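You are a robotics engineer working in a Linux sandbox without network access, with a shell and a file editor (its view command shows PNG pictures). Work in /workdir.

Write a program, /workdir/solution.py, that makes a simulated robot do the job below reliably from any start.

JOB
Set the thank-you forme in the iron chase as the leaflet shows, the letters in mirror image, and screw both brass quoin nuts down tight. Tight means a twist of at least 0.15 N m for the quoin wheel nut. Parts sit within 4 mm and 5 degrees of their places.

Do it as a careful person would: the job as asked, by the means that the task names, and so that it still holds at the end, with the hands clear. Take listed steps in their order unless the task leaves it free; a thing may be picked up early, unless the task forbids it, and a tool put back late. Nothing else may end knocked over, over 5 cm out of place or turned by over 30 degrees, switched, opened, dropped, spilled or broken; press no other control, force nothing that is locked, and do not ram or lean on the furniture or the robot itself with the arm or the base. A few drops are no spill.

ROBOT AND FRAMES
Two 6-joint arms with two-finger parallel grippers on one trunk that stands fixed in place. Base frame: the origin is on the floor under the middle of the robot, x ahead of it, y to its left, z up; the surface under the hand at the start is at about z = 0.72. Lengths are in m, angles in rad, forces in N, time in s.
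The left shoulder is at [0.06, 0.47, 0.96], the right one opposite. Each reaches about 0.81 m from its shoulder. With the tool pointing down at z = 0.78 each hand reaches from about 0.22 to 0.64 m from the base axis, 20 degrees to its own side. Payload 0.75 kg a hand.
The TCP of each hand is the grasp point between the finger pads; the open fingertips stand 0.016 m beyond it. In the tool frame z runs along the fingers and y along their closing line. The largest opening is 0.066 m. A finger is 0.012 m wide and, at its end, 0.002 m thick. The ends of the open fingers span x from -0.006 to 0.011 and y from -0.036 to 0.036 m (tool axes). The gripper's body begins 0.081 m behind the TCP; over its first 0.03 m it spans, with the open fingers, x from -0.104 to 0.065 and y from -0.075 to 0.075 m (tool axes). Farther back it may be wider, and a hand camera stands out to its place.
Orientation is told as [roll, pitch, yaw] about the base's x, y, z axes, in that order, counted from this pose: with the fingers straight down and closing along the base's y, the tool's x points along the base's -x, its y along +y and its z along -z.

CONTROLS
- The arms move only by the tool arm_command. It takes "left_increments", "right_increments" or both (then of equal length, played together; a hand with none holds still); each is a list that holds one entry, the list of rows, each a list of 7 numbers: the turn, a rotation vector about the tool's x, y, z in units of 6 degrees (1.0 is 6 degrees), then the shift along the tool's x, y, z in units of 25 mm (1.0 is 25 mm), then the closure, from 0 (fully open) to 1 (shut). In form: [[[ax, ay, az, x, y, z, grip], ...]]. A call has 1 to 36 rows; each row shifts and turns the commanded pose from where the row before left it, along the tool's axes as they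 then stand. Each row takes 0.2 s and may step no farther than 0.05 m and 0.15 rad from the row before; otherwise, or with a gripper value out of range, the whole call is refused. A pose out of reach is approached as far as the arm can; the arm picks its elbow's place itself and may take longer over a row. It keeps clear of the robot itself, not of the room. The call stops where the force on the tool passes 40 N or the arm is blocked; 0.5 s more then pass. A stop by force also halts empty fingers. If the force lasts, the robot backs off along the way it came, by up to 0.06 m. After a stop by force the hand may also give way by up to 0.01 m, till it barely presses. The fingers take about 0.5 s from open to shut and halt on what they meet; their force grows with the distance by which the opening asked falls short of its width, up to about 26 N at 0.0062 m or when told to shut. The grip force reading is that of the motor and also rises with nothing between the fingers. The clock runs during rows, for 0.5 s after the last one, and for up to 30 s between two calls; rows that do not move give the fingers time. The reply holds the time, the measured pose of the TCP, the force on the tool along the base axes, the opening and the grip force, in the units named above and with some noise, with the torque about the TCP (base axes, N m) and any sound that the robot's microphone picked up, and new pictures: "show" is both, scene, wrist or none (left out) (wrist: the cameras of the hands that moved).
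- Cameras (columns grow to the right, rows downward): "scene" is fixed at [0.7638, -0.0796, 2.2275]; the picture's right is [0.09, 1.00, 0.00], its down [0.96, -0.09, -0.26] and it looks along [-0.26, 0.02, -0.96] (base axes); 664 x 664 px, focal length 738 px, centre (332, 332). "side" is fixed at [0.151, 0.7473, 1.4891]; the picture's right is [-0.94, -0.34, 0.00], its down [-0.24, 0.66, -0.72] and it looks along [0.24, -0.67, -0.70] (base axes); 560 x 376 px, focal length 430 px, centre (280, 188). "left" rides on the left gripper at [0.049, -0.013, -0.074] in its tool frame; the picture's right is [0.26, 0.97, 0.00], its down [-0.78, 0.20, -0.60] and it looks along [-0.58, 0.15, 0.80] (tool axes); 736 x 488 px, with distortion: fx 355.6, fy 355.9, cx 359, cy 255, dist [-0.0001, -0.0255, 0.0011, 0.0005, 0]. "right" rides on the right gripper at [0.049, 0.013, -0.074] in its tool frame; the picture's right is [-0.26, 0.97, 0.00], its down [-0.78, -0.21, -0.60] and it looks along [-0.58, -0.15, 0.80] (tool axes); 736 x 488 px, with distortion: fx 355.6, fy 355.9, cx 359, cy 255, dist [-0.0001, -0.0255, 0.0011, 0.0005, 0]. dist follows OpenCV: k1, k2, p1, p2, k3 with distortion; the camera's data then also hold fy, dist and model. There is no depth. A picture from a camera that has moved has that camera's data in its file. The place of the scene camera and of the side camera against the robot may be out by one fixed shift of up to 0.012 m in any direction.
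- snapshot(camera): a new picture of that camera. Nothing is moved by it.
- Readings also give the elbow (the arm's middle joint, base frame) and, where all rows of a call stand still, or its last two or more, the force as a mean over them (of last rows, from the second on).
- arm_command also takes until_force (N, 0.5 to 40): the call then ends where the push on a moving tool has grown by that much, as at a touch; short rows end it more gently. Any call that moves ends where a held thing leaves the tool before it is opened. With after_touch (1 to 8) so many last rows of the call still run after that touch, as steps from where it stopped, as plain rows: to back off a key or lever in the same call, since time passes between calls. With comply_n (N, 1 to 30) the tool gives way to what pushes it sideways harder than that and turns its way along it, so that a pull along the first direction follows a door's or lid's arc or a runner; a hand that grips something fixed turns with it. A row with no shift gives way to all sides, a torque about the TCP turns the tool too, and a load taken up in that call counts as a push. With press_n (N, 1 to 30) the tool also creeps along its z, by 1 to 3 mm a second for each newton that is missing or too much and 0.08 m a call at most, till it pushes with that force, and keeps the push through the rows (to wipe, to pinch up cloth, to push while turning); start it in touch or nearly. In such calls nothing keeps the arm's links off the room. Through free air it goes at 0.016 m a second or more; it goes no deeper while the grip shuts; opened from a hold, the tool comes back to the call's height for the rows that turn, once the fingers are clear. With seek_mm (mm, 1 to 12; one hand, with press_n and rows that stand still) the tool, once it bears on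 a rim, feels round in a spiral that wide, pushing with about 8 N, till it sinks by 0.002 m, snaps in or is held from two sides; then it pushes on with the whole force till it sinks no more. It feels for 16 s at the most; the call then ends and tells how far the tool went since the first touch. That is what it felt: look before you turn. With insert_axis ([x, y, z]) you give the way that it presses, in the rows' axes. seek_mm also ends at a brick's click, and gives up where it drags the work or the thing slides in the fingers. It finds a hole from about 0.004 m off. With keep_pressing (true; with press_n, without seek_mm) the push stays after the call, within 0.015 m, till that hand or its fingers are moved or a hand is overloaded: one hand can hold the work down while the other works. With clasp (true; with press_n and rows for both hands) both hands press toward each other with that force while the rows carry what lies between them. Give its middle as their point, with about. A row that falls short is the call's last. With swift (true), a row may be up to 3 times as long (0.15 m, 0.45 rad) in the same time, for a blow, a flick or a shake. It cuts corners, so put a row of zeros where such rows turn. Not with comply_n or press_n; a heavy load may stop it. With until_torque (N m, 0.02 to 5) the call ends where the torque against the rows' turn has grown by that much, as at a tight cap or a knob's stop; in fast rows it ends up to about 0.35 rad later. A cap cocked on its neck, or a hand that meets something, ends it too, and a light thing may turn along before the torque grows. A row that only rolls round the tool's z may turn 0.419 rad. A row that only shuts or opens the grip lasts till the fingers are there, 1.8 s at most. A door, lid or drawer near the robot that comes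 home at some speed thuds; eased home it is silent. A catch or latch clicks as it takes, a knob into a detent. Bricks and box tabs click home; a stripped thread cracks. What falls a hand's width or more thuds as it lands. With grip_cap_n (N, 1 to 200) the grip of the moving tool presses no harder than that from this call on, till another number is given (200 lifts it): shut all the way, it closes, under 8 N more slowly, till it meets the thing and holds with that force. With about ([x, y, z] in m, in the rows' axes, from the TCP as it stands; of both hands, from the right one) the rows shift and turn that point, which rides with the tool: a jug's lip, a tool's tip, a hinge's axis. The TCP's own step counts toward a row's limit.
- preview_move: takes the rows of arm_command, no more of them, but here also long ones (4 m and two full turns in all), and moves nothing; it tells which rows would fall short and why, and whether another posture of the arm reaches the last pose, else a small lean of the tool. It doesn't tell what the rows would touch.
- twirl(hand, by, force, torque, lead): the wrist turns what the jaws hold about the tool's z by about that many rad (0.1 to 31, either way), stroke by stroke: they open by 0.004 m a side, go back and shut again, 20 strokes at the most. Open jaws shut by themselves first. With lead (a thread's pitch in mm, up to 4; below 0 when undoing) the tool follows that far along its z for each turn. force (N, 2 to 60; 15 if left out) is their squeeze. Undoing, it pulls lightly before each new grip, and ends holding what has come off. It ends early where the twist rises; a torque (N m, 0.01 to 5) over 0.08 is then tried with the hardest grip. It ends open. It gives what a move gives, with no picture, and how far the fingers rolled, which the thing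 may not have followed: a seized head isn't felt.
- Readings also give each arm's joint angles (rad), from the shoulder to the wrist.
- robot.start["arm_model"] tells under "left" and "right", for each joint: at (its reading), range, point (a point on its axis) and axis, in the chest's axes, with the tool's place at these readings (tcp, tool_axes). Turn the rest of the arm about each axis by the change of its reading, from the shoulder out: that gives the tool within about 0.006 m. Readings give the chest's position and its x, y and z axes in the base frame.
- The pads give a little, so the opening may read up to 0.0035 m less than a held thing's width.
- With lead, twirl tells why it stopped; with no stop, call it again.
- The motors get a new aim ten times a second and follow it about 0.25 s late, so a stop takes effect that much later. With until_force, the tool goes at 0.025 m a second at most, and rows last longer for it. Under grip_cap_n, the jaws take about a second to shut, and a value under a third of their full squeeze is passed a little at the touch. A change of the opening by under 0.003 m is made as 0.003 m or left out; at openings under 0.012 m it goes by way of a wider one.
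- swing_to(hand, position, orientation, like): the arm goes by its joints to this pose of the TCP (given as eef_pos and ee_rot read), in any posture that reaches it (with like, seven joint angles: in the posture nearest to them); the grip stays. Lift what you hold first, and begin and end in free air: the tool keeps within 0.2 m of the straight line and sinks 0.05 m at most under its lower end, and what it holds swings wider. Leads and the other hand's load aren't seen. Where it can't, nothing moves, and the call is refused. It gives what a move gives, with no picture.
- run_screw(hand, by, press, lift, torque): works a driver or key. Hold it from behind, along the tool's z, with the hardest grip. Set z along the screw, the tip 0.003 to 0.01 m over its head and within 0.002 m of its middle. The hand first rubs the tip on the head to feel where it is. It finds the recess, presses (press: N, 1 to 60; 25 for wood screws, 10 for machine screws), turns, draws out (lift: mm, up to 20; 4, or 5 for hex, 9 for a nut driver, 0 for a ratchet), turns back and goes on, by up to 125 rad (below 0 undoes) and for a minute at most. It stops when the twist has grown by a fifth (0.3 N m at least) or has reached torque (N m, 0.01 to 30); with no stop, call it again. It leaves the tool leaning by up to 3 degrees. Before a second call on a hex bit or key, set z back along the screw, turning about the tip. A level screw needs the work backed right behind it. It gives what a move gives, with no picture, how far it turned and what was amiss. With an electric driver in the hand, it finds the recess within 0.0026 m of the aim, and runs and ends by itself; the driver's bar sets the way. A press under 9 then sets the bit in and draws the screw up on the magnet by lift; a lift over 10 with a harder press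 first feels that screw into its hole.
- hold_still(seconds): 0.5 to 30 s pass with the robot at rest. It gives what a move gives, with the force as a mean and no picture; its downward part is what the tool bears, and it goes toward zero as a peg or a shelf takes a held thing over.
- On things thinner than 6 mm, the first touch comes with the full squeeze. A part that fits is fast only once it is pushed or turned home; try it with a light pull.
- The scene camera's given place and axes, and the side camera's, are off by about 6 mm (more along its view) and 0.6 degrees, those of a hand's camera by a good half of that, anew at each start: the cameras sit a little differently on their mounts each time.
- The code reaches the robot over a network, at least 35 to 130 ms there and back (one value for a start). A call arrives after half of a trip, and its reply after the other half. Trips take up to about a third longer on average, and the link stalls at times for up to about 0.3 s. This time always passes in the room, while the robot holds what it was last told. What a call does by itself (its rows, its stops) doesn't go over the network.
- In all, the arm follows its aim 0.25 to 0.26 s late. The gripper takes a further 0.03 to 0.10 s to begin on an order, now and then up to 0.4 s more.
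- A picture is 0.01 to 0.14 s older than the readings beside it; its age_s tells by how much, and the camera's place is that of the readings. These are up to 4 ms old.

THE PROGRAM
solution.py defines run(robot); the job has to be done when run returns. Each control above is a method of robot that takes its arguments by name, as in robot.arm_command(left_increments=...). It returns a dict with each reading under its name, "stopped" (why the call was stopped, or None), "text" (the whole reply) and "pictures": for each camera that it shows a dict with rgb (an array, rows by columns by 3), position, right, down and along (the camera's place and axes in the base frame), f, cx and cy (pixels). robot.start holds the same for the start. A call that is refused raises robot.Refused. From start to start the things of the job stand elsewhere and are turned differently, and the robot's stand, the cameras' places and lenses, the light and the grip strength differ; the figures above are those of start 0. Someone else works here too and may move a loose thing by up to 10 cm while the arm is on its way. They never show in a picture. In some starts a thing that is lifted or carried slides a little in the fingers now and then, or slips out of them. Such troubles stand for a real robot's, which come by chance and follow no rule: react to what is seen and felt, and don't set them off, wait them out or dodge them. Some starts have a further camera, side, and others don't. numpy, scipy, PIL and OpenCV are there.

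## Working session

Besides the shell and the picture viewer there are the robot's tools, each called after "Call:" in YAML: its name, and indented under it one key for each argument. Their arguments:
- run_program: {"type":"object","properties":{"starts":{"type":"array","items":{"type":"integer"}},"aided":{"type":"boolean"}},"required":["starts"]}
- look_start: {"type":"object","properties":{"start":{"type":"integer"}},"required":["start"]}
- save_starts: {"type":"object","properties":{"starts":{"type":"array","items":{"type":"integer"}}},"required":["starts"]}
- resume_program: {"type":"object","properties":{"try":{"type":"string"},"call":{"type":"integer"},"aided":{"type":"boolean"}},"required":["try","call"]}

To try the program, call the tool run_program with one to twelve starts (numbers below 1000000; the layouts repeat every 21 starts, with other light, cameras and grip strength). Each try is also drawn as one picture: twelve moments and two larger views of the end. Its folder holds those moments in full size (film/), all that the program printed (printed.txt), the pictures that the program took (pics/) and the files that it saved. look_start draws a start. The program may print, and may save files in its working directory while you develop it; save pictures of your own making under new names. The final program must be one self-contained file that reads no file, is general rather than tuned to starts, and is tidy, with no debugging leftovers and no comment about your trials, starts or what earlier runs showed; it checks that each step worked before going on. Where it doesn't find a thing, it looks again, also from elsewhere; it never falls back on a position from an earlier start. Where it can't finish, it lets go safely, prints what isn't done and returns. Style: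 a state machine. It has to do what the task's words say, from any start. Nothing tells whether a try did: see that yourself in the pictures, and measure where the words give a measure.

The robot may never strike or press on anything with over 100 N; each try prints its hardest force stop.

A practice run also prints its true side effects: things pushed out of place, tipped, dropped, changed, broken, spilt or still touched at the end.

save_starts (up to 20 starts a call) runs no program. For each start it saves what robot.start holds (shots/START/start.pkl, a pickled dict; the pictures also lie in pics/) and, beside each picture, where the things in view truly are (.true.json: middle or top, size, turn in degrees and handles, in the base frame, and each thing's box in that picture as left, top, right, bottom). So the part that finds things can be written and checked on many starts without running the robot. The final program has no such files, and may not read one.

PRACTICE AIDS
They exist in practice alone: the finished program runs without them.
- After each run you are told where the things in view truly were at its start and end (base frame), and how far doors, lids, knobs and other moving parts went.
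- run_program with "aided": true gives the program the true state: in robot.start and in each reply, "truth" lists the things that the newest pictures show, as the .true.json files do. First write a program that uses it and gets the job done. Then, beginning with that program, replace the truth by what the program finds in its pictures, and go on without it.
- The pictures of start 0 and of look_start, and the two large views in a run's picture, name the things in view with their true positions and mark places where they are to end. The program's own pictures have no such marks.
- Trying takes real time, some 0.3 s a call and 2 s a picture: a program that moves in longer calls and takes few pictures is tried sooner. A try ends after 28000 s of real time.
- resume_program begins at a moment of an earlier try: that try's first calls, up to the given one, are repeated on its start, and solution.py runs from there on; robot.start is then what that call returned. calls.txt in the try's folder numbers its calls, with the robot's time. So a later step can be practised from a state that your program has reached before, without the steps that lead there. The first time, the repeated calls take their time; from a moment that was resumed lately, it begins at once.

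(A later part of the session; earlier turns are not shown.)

```bash
cd /workdir; cat src/50_chase.py src/60_parts.py src/62_tracking.py src/65_leaflet.py src/75_forme.py
```

```text
# --------------------------------------------------------------- the chase

TABLE = 720.0
BED = 726.0
WALL = 14.0
INSIDE = (177.6, 204.2)
OUTSIDE = (209.6, 236.2)
PLATE = (226.0, 272.6)
FRAME_RIMS = rim(rectangle(*INSIDE)[::-1], WALL, 4, BRIGHT) + rim(rectangle(*OUTSIDE), WALL, 4, BRIGHT)
FRAME_BAND = rim(rectangle(*(np.add(INSIDE, OUTSIDE) / 2)), WALL, 10, BRIGHT)
STUDS = ((-75.1, 13.3), (0.0, -88.2))
STUD = (8.0, 8.0, 22.7)


def chase_shape(eye):
    """The chase's dark frame where it stands out against what lies behind it."""
    return FRAME_RIMS[~FRAME_RIMS.faces(eye)]


def frame_scores(view, poses):
    """How much the view looks like a dark frame at each of these poses, from 0 to 1."""
    samples = [view.project(moved(poses, FRAME_BAND.points + aside * FRAME_BAND.outward)) for aside in (0, 14, -22)]
    dark, outer, inner = (np.log(view.sample(view.rgb, pixels) @ BRIGHT + 8) for pixels in samples)
    free = np.prod([view.sample(view.free, pixels) for pixels in samples], 0)
    return (np.clip(np.minimum(outer, inner) - dark, -0.1, 0.3) * free).mean(1) / 0.3


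def find_chase(view):
    """The chase's rough pose from a view of the whole table, and how sure that is."""
    x, y = grid(500 + span(220, 5), span(300, 5))
    found = [(level(x, y, BED, yaw), frame_scores(view, level(x, y, BED, yaw))) for yaw in span(0.3, 0.06)]
    poses, scores = max(found, key=lambda pair: pair[1].max())
    return poses[scores.argmax()], scores.max()


class Calibration:
    """Finds the chase's pose and the arms' joint offsets from the hands' views of the chase."""
    CHASE_SPREAD = [25, 25, 0.02]
    ERROR_SPREAD = [0.016, 0.007, 0.007, 0.05, 0.05, 0.05, 0.004, 0.004]

    def __init__(self, rough):
        self.rough = rough
        self.spread = np.array(self.CHASE_SPREAD + 2 * self.ERROR_SPREAD)
        self.values = np.zeros(len(self.spread))
        self.views = []

    def chase_at(self, values):
        return self.rough @ level(values[..., 0], values[..., 1], 0, values[..., 2])

    @staticmethod
    def columns(arm):
        return slice(3, 11) if arm.side == "left" else slice(11, 19)

    def seen_at(self, view, values):
        """Where the chase would show in a view that was taken with other offsets."""
        camera = view.arm.camera(view.joints, values[..., self.columns(view.arm)])
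        return view.pose @ inverse(camera) @ self.chase_at(values)

    def square_up(self, views):
        """Offsets for which the straight edges round the chase run along its sides."""
        planes = []
        for view in views:
            ends = view.segments()
            near = np.abs(moved(inverse(self.rough), view.on_level(ends.mean(1), BED))[:, :2]) < np.add(OUTSIDE, 90) / 2
            rays = view.rays(ends[near.all(1)])
            planes.append(np.cross(rays[:, 0], rays[:, 1]))

        def misses(change):
            sides = [(inverse(view.pose) @ self.seen_at(view, self.values + change * self.spread))[:3, :2] for view in views]
            return np.concatenate([np.abs(plane @ side).min(1) / 0.002 for plane, side in zip(planes, sides)] + [change])

        change = np.zeros(len(self.values))
        for scale in (10, 4, 1.5):
            change = least_squares(misses, change, loss="cauchy", f_scale=scale, max_nfev=15).x
        return self.values + change * self.spread

    def slide(self, views, values):
        """The chase shifted to where the views show its frame best."""
        trials = np.tile(values, (31 * 31, 1))
        trials[:, :2] = np.stack(grid(span(45, 3), span(45, 3)), -1)
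        return trials[sum(frame_scores(view, self.seen_at(view, trials)) for view in views).argmax()]

    def refine(self, views, values):
        return fit(views, chase_shape, lambda trial: [self.seen_at(view, trial) for view in views],
                   self.spread, (16, 12, 9, 7, 5, 4, 4), values)

    def first_fit(self, views):
        """The best fit to these views alone, begun from several places."""
        guess, best = self.slide(views, self.square_up(views)), None
        for offset in sorted(itertools.product((0, -6, 6), repeat=2), key=length):
            found = self.refine(views, guess + np.r_[offset, np.zeros(len(guess) - 2)])
            best = found if best is None or found.share > best.share else best
            if best.share > 0.92:
                break
        return best

    def merged(self, views, values):
        """Values that come nearest to these for the new views and to the present ones for the earlier views."""
        wanted = ([(view, inverse(self.seen_at(view, values))) for view in views]
                  + [(view, inverse(self.seen_at(view, self.values))) for view in self.views])

        def misses(scaled):
            return np.concatenate([untwist(back @ self.seen_at(view, scaled * self.spread)) * [2, 2, 2, 200, 200, 200]
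                                   for view, back in wanted] + [scaled])

        return least_squares(misses, values / self.spread, max_nfev=15).x * self.spread

    def add(self, views):
        """Takes in one arm's views and says whether they agree with the chase's shape."""
        found = self.first_fit(views)
        if found.share < 0.8 or found.matched < 30 * len(views):
            return False
        self.values = self.refine(self.views + views, self.merged(views, found.values)).values
        self.views += views
        for view in self.views:
            view.arm.errors = self.values[self.columns(view.arm)]
        return True
# --------------------------------------------------------------- the parts

def mirrored(half):
    return np.r_[half, np.multiply(half, [-1, 1])[::-1]]


def half_turned(half):
    return np.r_[half, np.negative(half)]


def quartered(quarter):
    return mirrored(np.r_[quarter, np.multiply(quarter, [1, -1])[::-1]])


# For each block its width, then its face's outline and holes as seen from above: (right, up), clockwise.
GLYPHS = {
    "T": (25, mirrored([(10.5, 18.7), (10.5, 12.3), (3.2, 12.3), (3.2, -18.7)])),
    "H": (30, quartered([(6.6, 3.2), (6.6, 18.7), (12.9, 18.7)])),
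    "A": (32, mirrored([(3.5, 18.6), (14.1, -18.6), (7.3, -18.6), (4.7, -10.3)]), mirrored([(0, 6.5), (3.1, -4.9)])),
    "N": (30, half_turned([(-13.2, 18.5), (-7, 18.5), (-7, -6.6), (6.4, 18.5), (13.2, 18.5)])),
    "K": (27, [(-11.5, 18.6), (-4.8, 18.6), (5.3, 3), (5.3, 18.6), (11.5, 18.6), (11.5, -18.6), (5.3, -18.6), (5.3, -3), (1.9, -3),
               (-4.8, -18.6), (-11.5, -18.6), (-2.3, 3.5)]),
    "Y": (28, mirrored([(0, 6.3), (5.2, 18.7), (12.1, 18.7), (3.2, -2.8), (3.2, -18.7)])),
    "O": (31, quartered([(0, 18.6), (6.9, 16.8), (12.3, 11.2), (14, 0)]),
          quartered([(0, 12.3), (3.7, 11.2), (6.8, 8.1), (7.5, 0)])),
    "U": (29, mirrored([(0, -12.2), (3.3, -11.3), (5.5, -8.8), (6.3, -5.7), (6.3, 18.7), (12.6, 18.7), (12.6, -6.3), (10.8, -12.3),
                        (6.4, -16.8), (0, -18.6)])),
    "heart": (28, mirrored([(0, 7), (2.7, 9.2), (5.8, 10), (9.4, 9), (11.7, 6.1), (12.1, 2.7), (11, -0.1),
                            (0, -12.9)])),
    "E": (24, [(-10, 18.5), (10, 18.5), (10, -18.5), (-10, -18.5), (-10, -12.2), (3.7, -12.2), (3.7, -3.1), (-8, -3.1),
               (-8, 3.1), (3.7, 3.1), (3.7, 12.2), (-10, 12.2)]),
    "L": (23, [(3.1, 18.6), (9.2, 18.6), (9.2, -18.6), (-9.2, -18.6), (-9.2, -12.5), (3.1, -12.5)]),
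}
STENCIL_STEP = 0.5
QUOIN_HOLE = 9.4
QUOIN_ENDS = np.array([[88.0, 0, 0], [-88.0, 0, 0]])
NUT_HOLE = 8.4


def stencil_of(*layers):
    """A picture (rows along x) of polygons, each painted with its value over the ones before."""
    half = int(max(length(np.array(polygon)).max() for polygon, _ in layers) / STENCIL_STEP) + 4
    image = np.zeros((2 * half + 1, 2 * half + 1), np.float32)
    for polygon, value in layers:
        cv2.fillPoly(image, [np.round((polygon[:, ::-1] / STENCIL_STEP + half) * 16).astype(np.int32)], value, shift=4)
    return image


class Kind:
    """A kind of part: its size and edges, and a stencil that is 1 where it has its tint and -1 where it has not.

    A tint is the logarithm of red over green and of green over blue, less the table's; without one, dark counts.
    """

    def __init__(self, name, size, period, rims, tint, stencil, stencil_z, body=()):
        self.name, self.size, self.period, self.rims, self.body = name, size, period, rims, list(body)
        self.tint, self.stencil, self.stencil_z = tint, stencil, stencil_z
        stride = max(2, len(stencil) // 60)
        inner = np.abs(cv2.blur(stencil, (3, 3))) > 0.99
        rows, columns = (axis * stride for axis in np.nonzero(inner[::stride, ::stride]))
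        self.spots = np.c_[(np.c_[rows, columns] - len(stencil) // 2) * STENCIL_STEP, np.full(len(rows), stencil_z)]
        self.tinted = stencil[rows, columns] > 0

    def shape(self, eye, whole=False):
        """The edges that show from the eye; whole, also those that need a bare background."""
        outlines = [outline.silhouette(eye, depth) for outline, depth in self.rims + self.body * whole]
        return sum(outlines[1:], outlines[0])

    def kernel(self, yaw, step):
        """The stencil, turned and coarsened, with weights that sum to 1 on the tint and to -1 off it."""
        middle, half = len(self.stencil) // 2, int(len(self.stencil) * STENCIL_STEP / step / 2) + 1
        warp = cv2.getRotationMatrix2D((middle, middle), np.degrees(yaw), STENCIL_STEP / step) + [0, 0, half - middle]
        kernel = cv2.warpAffine(cv2.blur(self.stencil, (3, 3)), warp, (2 * half + 1, 2 * half + 1))
        on, off = np.maximum(kernel, 0), np.maximum(-kernel, 0)
        return on / on.sum() - off / off.sum()


def block_kind(name, width, face, *holes):
    face, *holes = (np.array(polygon, float)[::-1, ::-1] * [1, -1] for polygon in (face, *holes))
    rims = [(rim(polygon, 23, 2, GREEN), 3) for polygon in [face] + [hole[::-1] for hole in holes]]
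    stencil = stencil_of((rectangle(42, width), 1), (face, -1), *((hole, 1) for hole in holes))
    return Kind(name, (42, width, 23), np.pi if name in "HNO" else 2 * np.pi, rims, (0.235, 0.39), stencil, 22,
                [(rim(rectangle(42, width), 20, 2, -YELLOW), 20)])


def bar_kind(name, long, wide, tint, contrast):
    stencil = stencil_of((rectangle(long + 24, wide + 24), -1), (rectangle(long + 8, wide + 8), 0),
                         (rectangle(long, wide), 1))
    return Kind(name, (long, wide, 14), np.pi, [(rim(rectangle(long, wide), 14, 3, -contrast), 14)], tint, stencil, 7)


BLOCKS = {name: block_kind(name, *glyph) for name, glyph in GLYPHS.items()}
WIDE = bar_kind("wide furniture", 144, 27, (0.145, 0.27), YELLOW)
NARROW = bar_kind("narrow furniture", 150, 16, (0.23, 0.14), RED)
REGLET = bar_kind("reglet", 144, 12, (0.8, 0.05), RED)
QUOIN = Kind("quoin", (176, 26, 14), np.pi,
             [(rim(rectangle(176, 26), 14, 3, BRIGHT, True), 0), (rim(circle(QUOIN_HOLE, 24), 14, 2, BRIGHT), 0)], None,
             stencil_of((circle(24, 16), -1), (circle(13, 16), 0), (circle(8, 16), 1)), 14)
NUT = Kind("nut", (24, 24, 8), 0,
           [(rim(circle(24, 32), 8, 3, -YELLOW), 8), (rim(circle(NUT_HOLE, 16), 8, 2, YELLOW), 0)], (0.18, 0.6),
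           stencil_of((circle(44, 16), -1), (circle(32, 16), 0), (circle(23, 16), 1), (circle(11, 16), -1)), 7)
KINDS = [*BLOCKS.values(), WIDE, NARROW, REGLET, QUOIN, NUT]


@dataclass(eq=False)
class Thing:
    kind: Kind
    pose: np.ndarray
    score: float = 0.0

    @property
    def box(self):
        return Box(self.pose, self.kind.size)

    def overlaps(self, other):
        """Whether the two cannot both be where they are taken to be."""
        def reaches(one, two):
            spine = np.outer(np.linspace(-0.5, 0.5, 21), [one.kind.size[0] - one.kind.size[1], 0, 0]) + [0, 0, 4]
            return two.box.distance(moved(one.pose, spine)).min() < one.kind.size[1] / 4
        return reaches(self, other) or reaches(other, self)


class Spotter:
    """Finds the parts that lie on the table or on the chase's bed in one view."""
    STEP = 2.0

    def __init__(self, view, blockers, bed):
        self.view, self.blockers, self.bed = view, blockers, bed
        x, y = np.meshgrid(np.arange(150, 820, 4 * self.STEP), np.arange(-760, 720, 4 * self.STEP), indexing="ij")
        points = np.stack([x, y, np.full_like(x, TABLE + 14)], -1)
        clear = self.clear(points.reshape(-1, 3)).reshape(x.shape)
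        middle = clear & (np.abs(y) < 490)
        self.table = np.median(np.log(view.colours(points[middle if middle.sum() > 40 else y == 0]) + 10), 0)
        left, top, wide, high = cv2.boundingRect(clear.astype(np.uint8))
        steps = np.moveaxis(np.mgrid[:4 * high + 1, :4 * wide + 1, :1], 0, -1)[:, :, 0]
        self.points = points[top, left] * [1, 1, 0] + self.STEP * steps
        self.open = self.clear(self.points.reshape(-1, 3) + [0, 0, TABLE + 14]).reshape(steps.shape[:2])
        self.maps = {}

    def clear(self, points):
        """Whether these points are in view, near enough and seen steeply enough."""
        way = self.view.eye - points
        return self.view.sees(points, self.blockers) & (length(way) < 450) & (way[:, 2] > 0.65 * length(way))

    def shades(self, points):
        """The tints (as complex numbers) and the lightness at these points."""
        red, green, blue = np.moveaxis(np.log(self.view.colours(points) + 10) - self.table, -1, 0)
        return red - green + 1j * (green - blue), green

    def tone(self, kind, points):
        """How far the colours at these points have the kind's tint, from 0 to 1; on a block, 0 is ink."""
        tints, lightness = self.shades(points)
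        dark = np.clip(-lightness / 0.8, 0, 1)
        if kind.tint is None:
            return dark
        ratio = tints / complex(*kind.tint)
        tinted = np.minimum(np.abs(ratio), 1) * np.exp(-(np.angle(ratio) / 0.4) ** 2)
        return 0.5 + (tinted - dark * (1 - tinted) ** 0.5) / 2 if kind.name in BLOCKS else tinted

    def candidates(self, kind):
        """Rough poses at which the kind's stencil fits."""
        if kind.tint not in self.maps:
            tone = self.tone(kind, self.points + [0, 0, TABLE + kind.stencil_z])
            unknown = 0.5 if kind.name in BLOCKS else 0.2
            self.maps[kind.tint] = np.where(self.open, tone, unknown).astype(np.float32)
        tone = self.maps[kind.tint]
        if (tone > 0.7).sum() < 4:
            return []
        yaws = [0.0] if kind in (QUOIN, NUT) else np.arange(0, kind.period - 0.01, np.pi / min(kind.size[0] // 2.3, 45))
        scores = np.array([cv2.filter2D(tone, -1, kind.kernel(yaw, self.STEP)) for yaw in yaws])
        best = scores.max(0)
        peaks = np.argwhere((best == ndimage.maximum_filter(best, 13)) & (best > 0.35))
        return [Thing(kind, level(*self.points[i, j, :2], TABLE, yaws[scores[:, i, j].argmax()]), best[i, j])
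                for i, j in peaks]

    def on_bare_table(self, thing):
        ring = moved(thing.pose, rim(rectangle(*np.add(thing.kind.size[:2], 16)), 0, 4, BRIGHT).points)
        tints, lightness = self.shades(ring[self.view.sees(ring, self.blockers + [thing.box])])
        return ((np.abs(tints) < 0.17) & (lightness > -0.9)).sum() / max(len(tints), 1)

    def check(self, rough):
        """The thing with its edges fitted and a score from 0 to 1 for how well it matches."""
        kind, pose = rough.kind, rough.pose
        if self.bed.distance(origin(pose)[None])[0] < 1:
            pose = raised(pose, BED - origin(pose)[2])
        if kind is QUOIN:
            poses = pose @ turn(2, span(np.pi / 2, 0.015))
            pose = poses[edge_scores(self.view, kind.rims[0][0], poses, 1.5).argmax()]
        spread = [3 if kind is QUOIN else kind.size[0] / 12, 3, 0, 0, 0, 0.08 if kind.period else 0]
        found = fit_pose([self.view], kind.shape, pose, spread, (7, 5, 4), self.blockers)
        thing, spots = Thing(kind, found.pose), moved(found.pose, kind.spots)
        clear, tone = self.clear(spots), self.tone(kind, spots)
        on, off = clear & kind.tinted, clear & ~kind.tinted
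        in_view = self.clear(moved(found.pose, kind.rims[0][0].points)).mean()
        if min(in_view, on.sum() / kind.tinted.sum()) > (0.55 if kind.size[0] > 100 else 0.85) and off.any():
            thing.score = ((tone[on].mean() - tone[off].mean()) * found.share * (0.6 + 0.4 * in_view)
                           * min(1, self.on_bare_table(thing) / 0.7))
        return thing

    def misses(self, thing):
        """Whether the thing's place is in full view and the thing is not there."""
        return self.clear(thing.box.surface(15)).all() and self.check(thing).score < 0.1

    def things(self, least=0.35):
        rough = [thing for kind in KINDS for thing in self.candidates(kind)]
        rough = [thing for thing in rough if not any(
            other.kind.tint == thing.kind.tint and other.score > thing.score + 0.12
            and length(origin(other.pose - thing.pose)) < 25 for other in rough)]
        kept = []
        for thing in sorted(map(self.check, rough), key=lambda thing: -thing.score):
            if thing.score > least and not any(thing.overlaps(other) for other in kept):
                kept.append(thing)
        return kept
def find_near(view, thing, reach, blockers):
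    """Fits a thing that lies within reach of its last known pose."""
    kind = thing.kind
    outline = visible_outline(view, kind.shape, thing.pose, blockers)
    swing = reach / kind.size[0] * 1.5 * bool(kind.period)
    x, y, yaw = grid(span(reach, 1.2), span(reach, 1.2), span(swing, 2.5 / kind.size[0]))
    poses = thing.pose @ level(x, y, 0, yaw)
    scores = -0.002 * (np.hypot(x, y) + np.abs(yaw) * kind.size[0] / 2)
    if len(outline.points):
        scores += edge_scores(view, outline, poses, 1.0)
    spread = [2, 2, 0.2, 0, 0, 3 / kind.size[0] * bool(kind.period)]
    return fit_pose([view], kind.shape, poses[scores.argmax()], spread, (7, 5, 4), blockers)


def find_in_hand(view, arm, standing=False):
    """Fits the load. While it stands, its height is known; in the air it may have slid down or been pushed about."""
    tip = level(*tip_of(arm.pose), heading(arm.pose))
    held = inverse(tip) @ arm.pose @ arm.in_hand

    def fitted(spread, reaches, sunk=0.0):
        return fit([view], lambda eye: arm.load.kind.shape(eye, whole=True), lambda values: [tip @ twist(values) @ held],
                   np.array(spread), reaches, np.array([0, 0, -sunk, 0, 0, 0]))

    if standing:
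        near = fitted([1.5, 0.5, 0.3, 0.005, 0.005, 0.015], (8, 5, 4, 4))
    else:
        near = max((fitted([0.2, 0.3, 1.5, 0.005, 0.03, 0.008], (5, 4, 4), sunk) for sunk in (0, 2.5, 5)),
                   key=lambda found: found.matched)
    far = fitted([2, 0.7, 1.5, 0.015, 0.04, 0.02], (22, 15, 10, 7, 5, 4))
    return far if far.matched > 1.15 * near.matched else near


def centred(in_hand, grip):
    """A part's pose in the hand once the fingers have shut on it, which takes up any error across them."""
    error = untwist(in_hand @ grip)
    return twist(error * [1, 0, 1, 0, 1, 0]) @ inverse(grip)


def find_on_stud(view, seat):
    """Fits a nut that is somewhere on the stud over this seat."""
    return max((fit_pose([view], NUT.shape, raised(seat, height), [0.6, 0.6, 2, 0, 0, 0], (8, 5, 4))
                for height in (0, 3, 6, 9)), key=lambda found: found.matched)
# ------------------------------------------------------------- the leaflet

LEAFLET = (305.0, 420.0)
LEAFLET_LEAN = np.radians(30)
LEAFLET_FACE = turn(1, LEAFLET_LEAN - np.pi / 2)
TILTED_PANEL = np.array([(48, 42), (-36, 54), (-48, -45), (38, -66)])
PANELS = [TILTED_PANEL + middle for middle in ((202, 140), (198, 5), (198, -130), (57, 140), (74, 4))]
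PANELS.append(rectangle(105, 122) + (72, -137))
LEAFLET_PRINT = sum((rim(panel, 0, 20, BRIGHT) for panel in PANELS[1:]), rim(PANELS[0], 0, 20, BRIGHT)).placed(LEAFLET_FACE)


def find_leaflet(view):
    """The pose of the middle of the leaflet's foot, by its six dark pictures, and how sure that is."""
    def best(poses, aside):
        scores = edge_scores(view, LEAFLET_PRINT, poses, aside)
        return poses[scores.argmax()], scores.max()

    x, y = grid(700 + span(168, 12), span(480, 12))
    pose, _ = max((best(level(x, y, TABLE, yaw), 10) for yaw in span(0.56, 0.07)), key=lambda pair: pair[1])
    x, y, yaw = grid(span(14, 2), span(14, 2), span(0.07, 0.01))
    return best(pose @ level(x, y, 0, yaw), 4)


def leaflet_box(foot, width=LEAFLET[1] + 30):
    """The room that the leaflet and its stand take, with some to spare."""
    return Box(foot @ turn(1, LEAFLET_LEAN) @ shift(94, 0, -10), (200, width, LEAFLET[0] + 30))
# --------------------------------------------------------------- the forme

@dataclass(eq=False)
class Slot:
    """A part's place in the chase's frame, with the forme pushed into the far left corner, and the gap it may keep."""
    kind: Kind
    pose: np.ndarray
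    play: float = 1.5
    setbacks: int = 0
    offered: bool = False
    turns: int = 0
    firm_readings: int = 0


def forme():
    """The slots in the leaflet's order."""
    far, left = np.array(INSIDE) / 2
    side_x, x = far - NARROW.size[0] / 2, far
    slots = [Slot(NARROW, shift(side_x, left - NARROW.size[1] / 2, 0))]
    rows = [[WIDE], [BLOCKS[name] for name in "KNAHT"], [REGLET], [BLOCKS[name] for name in ("heart", *"UOY", "heart")],
            [WIDE]]
    for row in rows:
        y = left - NARROW.size[1]
        for kind in row:
            upright = kind.name in BLOCKS
            deep, wide = kind.size[:2] if upright else kind.size[1::-1]
            slots.append(Slot(kind, level(x - deep / 2, y - wide / 2, 0, 0 if upright else np.pi / 2)))
            y -= wide
        x -= deep
    slots.append(Slot(NARROW, shift(side_x, y - NARROW.size[1] / 2, 0)))
    for slot in (slots[0], slots[-2], slots[-1]):
        slot.play = 0.7
    slots += [Slot(QUOIN, level(*stud, 0, yaw)) for stud, yaw in zip(STUDS, (np.pi / 2, 0))]
    return slots + [Slot(NUT, shift(*stud, WALL)) for stud in STUDS]
```

```bash
cd /workdir; cat src/80_plans.py src/85_survey.py
```

```text
# ---------------------------------------------------------------- planning

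RELEASE = 3.5
APPROACH = 12.0
LOW_FINGERS = (0, 3, 6, 9, 13, 17, 22)
GAPS = np.array([3, 5, 7, 9, 12, 16, 21, 27, 36, 48, 62, 80.0])
PUSH_ROOM = 16.5
STAGING_COST = 5.0
BETWEEN_ARMS = (280, 0)
SKEWS = sorted(itertools.product(span(0.3, 0.1), span(0.6, 0.3)), key=lambda skew: 2 * abs(skew[0]) + abs(skew[1]))
NUT_START = 1.0
NUT_OPENING = 35.0


@dataclass
class Grips:
    """Poses of the hand in a part's frame, with the width between the fingers and a cost for each."""
    poses: np.ndarray
    widths: np.ndarray
    costs: np.ndarray

    def __getitem__(self, keep):
        return Grips(self.poses[keep], self.widths[keep], self.costs[keep])

    def clearance(self, parts, extra, boxes):
        """How far the hand, so much wider open, stays from the boxes with each grip on a part at its pose."""
        hands, least = parts @ self.poses, np.zeros(len(self.poses))
        for width in np.unique(self.widths):
            these = self.widths == width
            least[these] = clearance(moved(hands[these], finger_points(width + extra, LOW_FINGERS)), boxes, 6)
        return np.minimum(least, clearance(moved(hands, BODY_POINTS), boxes + [TABLE_TOP], 14) - 8)


def grips_for(kind):
    long, wide, _ = kind.size
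    if kind is NUT:
        offsets, heights, yaws = [0], [1.5], np.arange(12) * np.pi / 6
    elif kind is QUOIN:
        offsets, heights, yaws = [0, -24, 24], [6.5], [0, np.pi]
    elif kind.name in BLOCKS:
        offsets, heights, yaws = [0], [8, 12], np.arange(4) * np.pi / 2
    else:
        offsets, heights, yaws = np.array([-1, -0.8, -0.4, 0, 0.4, 0.8, 1]) * (long / 2 - 8), [5, 7], [0, np.pi]
    offset, height, yaw, lean = grid(offsets, heights, yaws, np.arange(-6, 8) * 0.11)
    ahead = 4 * np.tan(lean)
    lowest = np.maximum(height, (heights[0] if kind is QUOIN else 1.5) + 5 * np.abs(np.sin(lean)))
    poses = hand_pose(offset + ahead * np.cos(yaw), ahead * np.sin(yaw), lowest, yaw, lean)
    costs = ((25 if kind is NUT else 10) * lean ** 2 + (0.3 + 8 * lean ** 2) * (lean < 0) + 4 * (lean > 0.7)
             + (offset / (6 if kind is QUOIN else 38)) ** 2 + 0.3 * (height - heights[0]))
    return Grips(poses, np.where((np.abs(np.sin(yaw)) > 0.9) & (kind is not NUT), long, wide), costs)


def twins(thing):
    """The poses in which the thing looks as it does."""
    return [thing.pose, thing.pose @ turn(2, np.pi)] if thing.kind.period == np.pi else [thing.pose]


def set_downs(room, slot, thing):
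    """Where a part may be let go on its way into a slot, with a cost for each pose.

    Type and furniture go down a little way off, to leave room for the fingers, and are pushed home afterwards.
    """
    goal = room.chase @ slot.pose
    if slot.kind is QUOIN:
        return raised(goal, np.array([8.5, 9.8, 11.0])), np.array([0, 1.5, 4.0])
    if slot.kind is NUT:
        return goal @ shift(0, 0, 5) @ turn(2, np.arange(18) * np.pi / 9), np.zeros(18)
    x, y, yaw = grid(GAPS, GAPS, span(0.06 if slot.kind.size[0] > 100 else 0, 0.03))
    poses = shift(-x, -y, 0) @ slot.pose @ turn(2, yaw)
    points = moved(poses, Box(np.eye(4), slot.kind.size).surface(4))
    low, high = points.min(1)[:, :2], moved(slot.pose, Box(np.eye(4), slot.kind.size).surface(50)).max(0)[:2]
    usable = (low + np.array(INSIDE) / 2 > PUSH_ROOM - 100 * np.abs(yaw)[:, None]).all(1)
    for stud in STUDS:
        passing = moved(shift(-x, -y, 0) @ slot.pose, Box(np.eye(4), slot.kind.size).surface(50)).min(1)[:, :2]
        usable &= ~((passing < np.add(stud, 5)) & (high > np.subtract(stud, 5))).all(1)
    spare = clearance(moved(room.chase, points), room.obstacles(thing), 5)
    usable &= spare > 1.8
    costs = 0.08 * (x + y) + 0.0007 * (x ** 2 + y ** 2) + 10 * np.abs(yaw) + 0.6 * np.maximum(0, 3.5 - spare) ** 2
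    return (room.chase @ poses)[usable], costs[usable]


def placing_costs(room, arms, slot, thing, grips, margin=JOINT_MARGIN):
    """The set-downs, and what it costs each arm (first axis) to reach each (second) with each grip (third)."""
    poses, costs = set_downs(room, slot, thing)
    turns = turn(2, -np.linspace(0, NUT_START, 6 if slot.kind is NUT else 1))
    strains = np.max([[arm.strain((poses @ turned)[:, None] @ grips.poses, margin) for arm in arms] for turned in turns], 0)
    if slot.kind is QUOIN:
        strains[:, :, np.abs(tip_of(grips.poses)[:, 0]) > 15] = np.inf
    total, others = np.full(strains.shape, np.inf), room.obstacles(thing)
    for index in np.argsort(costs):
        worth = (costs[index] + strains[:, index] < total.min(1)).any(0)
        if worth.any():
            spare = grips[worth].clearance(poses[index], RELEASE, others)
            cost = np.where(spare > 0.2, costs[index] + 0.4 * np.maximum(0, 2.5 - spare) ** 2, np.inf)
            total[:, index, worth] = cost + strains[:, index, worth]
    return poses, total


def staging_spots(room, thing, period):
    """Free poses on the table between the arms, turned by up to period, with a cost for each."""
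    x, y, yaw = grid(np.arange(215, 440, 16), span(280, 20), np.arange(0, max(period, 0.1) - 0.01, np.pi / 8))
    poses = level(x, y, TABLE, yaw)
    boxes = room.obstacles(thing) + room.taken + [room.bed()]
    spare = clearance(moved(poses, Box(np.eye(4), thing.kind.size).surface(12)), boxes, 35)
    return poses[spare > 12], ((35 - spare) / 15)[spare > 12] ** 2


@dataclass
class Transfer:
    """One arm's pick of a thing at a pose, and where it is taken: to a set-down, or to a staging spot for another pick.

    A thing that lies awkwardly is taken with the hand askew, and the shutting fingers tip and turn it by the skew.
    """
    arm: Arm
    pose: np.ndarray
    skew: np.ndarray
    grip: np.ndarray
    width: float
    opening: float
    target: np.ndarray
    staged: bool


def skews_of(grips, rock, swivel):
    """For each grip, the part's move when the hand is rocked sideways and swivelled about the vertical."""
    feet = level(*tip_of(grips.poses).T[:2], 0, heading(grips.poses))
    return feet @ level(0, 0, grips.widths * abs(rock) / 4, swivel) @ turn(0, rock) @ inverse(feet)


def plan_transfer(room, arms, slot, thing):
    grips, others = grips_for(thing.kind), room.obstacles(thing)
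    poses, placing = placing_costs(room, arms, slot, thing, grips)
    spots, spot_costs = staging_spots(room, thing, thing.kind.period)
    onward = 60 + length(origin(spots)[:, :2] - BETWEEN_ARMS) / 20
    at_spots = [arm.strain(spots[:, None] @ grips.poses) for arm in arms]
    for strains, costs in zip(at_spots, placing.min(1, initial=np.inf) + grips.costs):
        onward = np.minimum(onward, (strains + costs).min(1))
    staging = [strains + (spot_costs + onward + STAGING_COST)[:, None] for strains in at_spots]
    best = np.inf, None
    for (rock, swivel), pose, (index, arm) in itertools.product(SKEWS, twins(thing), enumerate(arms)):
        skews, room_to_turn = skews_of(grips, rock, swivel), APPROACH + 28 * abs(swivel)
        ways = [(spots, staging[index], True), (poses, placing[index], False)][:1 if rock or swivel else 2]
        picking = grips.costs + arm.strain(pose @ skews @ grips.poses) + 20 * abs(rock) + 10 * abs(swivel)
        picking[(grips.widths > thing.kind.size[1]) & (swivel != 0)] = np.inf
        if min((costs + picking).min(initial=np.inf) for _, costs, _ in ways) >= best[0]:
            continue
        spare = grips.clearance(pose @ skews, room_to_turn, others)
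        picking = np.where(spare > 0.5, picking + 0.1 * (6 - spare) ** 2, np.inf)
        if swivel:
            swung = clearance(moved(pose @ skews, Box(np.eye(4), thing.kind.size).surface(10)), others, 1)
            picking += np.where(swung > -10, 1 - swung, np.inf)
        for targets, costs, staged in ways:
            costs = costs + picking
            for target, grip in zip(*np.unravel_index(np.argsort(costs, axis=None)[:40], costs.shape)):
                if costs[target, grip] < best[0] and (
                        not staged or grips[[grip]].clearance(targets[target], APPROACH, others)[0] > 2):
                    width = grips.widths[grip]
                    best = costs[target, grip], Transfer(arm, pose, skews[grip], grips.poses[grip], width,
                                                         width + room_to_turn, targets[target], staged)
    if best[1] is None:
        raise Setback("no way to take it")
    return best[1]


def plan_delivery(room, slot, plan, lay_aside):
    """The plan, fitted to the grip that the hand really has. Where that won't do, the load goes to a staging spot."""
    arm, thing = plan.arm, plan.arm.load
    grip = inverse(arm.in_hand)
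    if not (plan.staged or lay_aside):
        held = Grips(grip[None], np.array([plan.width]), np.zeros(1))
        poses, costs = placing_costs(room, [arm], slot, thing, held, JOINT_MARGIN / 3)
        if costs.min(initial=np.inf) < np.inf:
            return replace(plan, target=poses[costs.argmin()])
    spots, costs = staging_spots(room, thing, 2 * np.pi)
    if plan.staged:
        costs += length(origin(spots - plan.target)) + 50 * np.abs(wrap(heading(spots) - heading(plan.target)))
    costs += length(origin(spots)[:, :2] - BETWEEN_ARMS) / 50 + arm.strain(spots @ grip, JOINT_MARGIN / 3)
    costs[clearance(moved(spots @ grip, BODY_POINTS), room.obstacles(thing), 10) < 8] = np.inf
    if costs.min(initial=np.inf) == np.inf:
        raise Setback("no room to lay it down")
    return replace(plan, target=spots[costs.argmin()], staged=True)


@dataclass
class Push:
    arm: Arm
    opening: float
    start: np.ndarray
    end: np.ndarray
    outcome: np.ndarray


def gaps_to(chase, thing, goal):
    """How far the thing's corners, at most, are short of their places along the chase's two axes."""
    corners = Box(np.eye(4), thing.kind.size).surface(500)
    pose = min(twins(thing), key=lambda twin: abs(wrap(heading(twin) - heading(goal))))
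    return ((moved(goal, corners) - moved(pose, corners)) @ chase[:3, :2]).max(0)


def plan_push(room, arms, thing, goal, axis, beyond):
    """A stroke of the fingertips that drives a thing along an axis of the chase, towards its goal and so far beyond."""
    way = room.chase @ turn(2, axis * np.pi / 2)
    corners, home = (moved(inverse(way) @ pose, Box(np.eye(4), thing.kind.size).surface(50)) for pose in (thing.pose, goal))
    face, middle, top = corners[:, 0].min(), corners[:, 1].mean(), min(thing.kind.size[2], 20)
    breadth, best = np.ptp(home[:, 1]), (np.inf, None)
    for opening in [0] + [opening for opening in (16, 56) if opening < breadth - 22]:
        spin, lean, roll, low, run_up, aside = grid(np.arange(0, 4, 2 if opening else 1) * np.pi / 2, span(0.72, 0.12),
                                                    span(0.6, 0.1), [4, 7.5], [5, 2.5], span(20 * (opening > 30), 20))
        hands = turn(0, roll) @ turn(1, -lean) @ turn(2, spin) @ DOWN @ shift(*-TIP)
        points = moved(hands, finger_points(opening, np.arange(0, 26, 1.5)))
        rise = low - points[..., 2].min(1)
        ahead = np.where(points[..., 2] + rise[:, None] < top, points[..., 0], -99)
        front = ahead.max(1)
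        touching = ahead > front[:, None] - 0.6
        sides = [end_of(np.where(touching, points[..., 1], np.nan), axis=1) for end_of in (np.nanmin, np.nanmax)]
        spread = np.minimum(sides[1] - sides[0], breadth)
        overhang = front - points[:, ahead.shape[1] // 2 * np.array([[0], [1]]) + np.arange(10), 0].max((1, 2))
        stop = np.minimum(home[:, 0].min(), face + 14 + 2 * spread)
        start, arrive = (way @ shift(x - front, middle + aside - (sides[0] + sides[1]) / 2, rise) @ hands
                         for x in (face - run_up, stop))
        end = way @ shift(beyond * (stop == home[:, 0].min()), 0, 0) @ inverse(way) @ arrive
        costs = (5 * (lean ** 2 + roll ** 2) + 6 * (overhang / (top - low)) ** 2 - np.sqrt(spread) / 2 + 0.2 * low
                 - 0.5 * run_up + 0.05 * np.abs(aside) + np.where((opening > 0) & (spread < opening), np.inf, 0))
        fingers, others = finger_points(opening, LOW_FINGERS), room.obstacles(thing)
        for arm in arms:
            strained = costs + (arm.strain(start) + arm.strain(end)) / 2
            usable = strained < best[0]
            if not usable.any():
                continue
            first, last = start[usable], arrive[usable]
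            spare = np.minimum.reduce([clearance(moved(first, fingers), others, 5)] + [
                clearance(moved(hand, fingers), others, 3) + 2.5 for hand in ((first + last) / 2, last)] + [
                clearance(moved(hand, BODY_POINTS), others + [TABLE_TOP], 14) - 8 for hand in (first, last)])
            total = np.where(spare > 0.8, strained[usable] + 0.25 * np.maximum(0, 3.5 - spare) ** 2, np.inf)
            total += 1.5 * arm.parked + 0.1 * wrap(heading(first) - heading(arm.pose)) ** 2
            if total.min() < best[0]:
                pick = total.argmin()
                outcome = shift(*way[:3, 0] * (stop[usable][pick] - corners[:, 0].min())) @ thing.pose
                best = total[pick], Push(arm, opening, first[pick], end[usable][pick], outcome)
    return best[1]


def plan_stroke(room, arms, nut, seat):
    """An arm and its poses along a long clockwise turn about a nut's stud, leaning as little as need be."""
    yaws, options = -np.arange(0, 4 * np.pi, 0.13), []
    fingers, others = finger_points(NUT_OPENING, LOW_FINGERS), room.obstacles(nut)
    for arm, lean in itertools.product(arms, np.arange(0, 0.75, 0.05)):
        hands = seat @ turn(2, yaws) @ hand_pose(4 * np.tan(lean), 0, 2.5 + 5 * np.sin(lean), 0, lean)
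        strains = arm.strain(hands)
        usable = ((strains < 1.2) & (clearance(moved(hands, fingers), others, 3) > 1.5)
                  & (clearance(moved(hands, BODY_POINTS), others + [TABLE_TOP], 10) > 8))
        usable[1:] &= np.abs(np.diff(arm.joints_for(hands), axis=0)).max(1) < 0.3
        runs, count = ndimage.label(usable)
        if count:
            run = np.flatnonzero(runs == np.bincount(runs)[1:].argmax() + 1)
            run = run[max(0, len(run) // 2 - 15):][:30]
            options.append((15 / len(run) + 4 * lean + strains[run].mean() / 2, arm, hands[run]))
    if not options:
        raise Setback("no way to turn the nut")
    return min(options, key=lambda option: option[0])[1:]
# ---------------------------------------------------------- searching the table

class Coverage:
    """The spots on the table that the arms can reach, and which of them a search has yet to see."""
    DISTANCES = (290, 215, 250)
    FACINGS = (0.0, 1.2, -1.2)
    SLIVER = 11

    def __init__(self, near, left_out):
        x, y = grid(np.arange(205, 800, 30), span(690, 30))
        spots = np.c_[x, y, np.full_like(y, TABLE + 14)]
        reach = np.min([length((spots - shoulder)[:, :2]) for shoulder in SHOULDERS.values()], 0)
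        self.spots = spots[(reach < 730) & (clearance(spots[:, None], left_out) > 30)]
        self.neighbours = length(self.spots[:, None] - self.spots) < 125
        self.unseen = np.ones(len(self.spots), bool)
        self.near, self.round = near, 0

    def next_spots(self, side):
        """A patch of unseen spots: a large one, near the place of interest and on this arm's side of the table."""
        gains = self.gains()
        costs = (length(self.spots - self.near) / 120 - np.sqrt(gains) / 2 + 10 * (gains < self.SLIVER)
                 + 3 * (self.spots[:, 1] * SHOULDERS[side][1] < 0))
        first = np.where(self.unseen, costs, np.inf).argmin()
        best = np.where(self.neighbours[first], gains - length(self.spots - self.spots[first]) / 30, -np.inf).argmax()
        patch = self.spots[self.neighbours[best] & self.unseen]
        self.unseen &= length(self.spots - self.spots[first]) > 35
        return patch

    def tick_off(self, spotter):
        around = [spotter.clear(self.spots + offset) for offset in np.c_[circle(44, 4), np.zeros(4)]]
        self.unseen &= ~np.all(around, 0)

    def gains(self):
        """How many unseen spots lie round each spot."""
        return (self.neighbours & self.unseen).sum(1)

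    def roughly_done(self):
        return not (self.gains()[self.unseen] >= self.SLIVER).any()

    def next_round(self):
        self.unseen[:] = True
        self.round += 1
        return self.round < len(self.DISTANCES)
```

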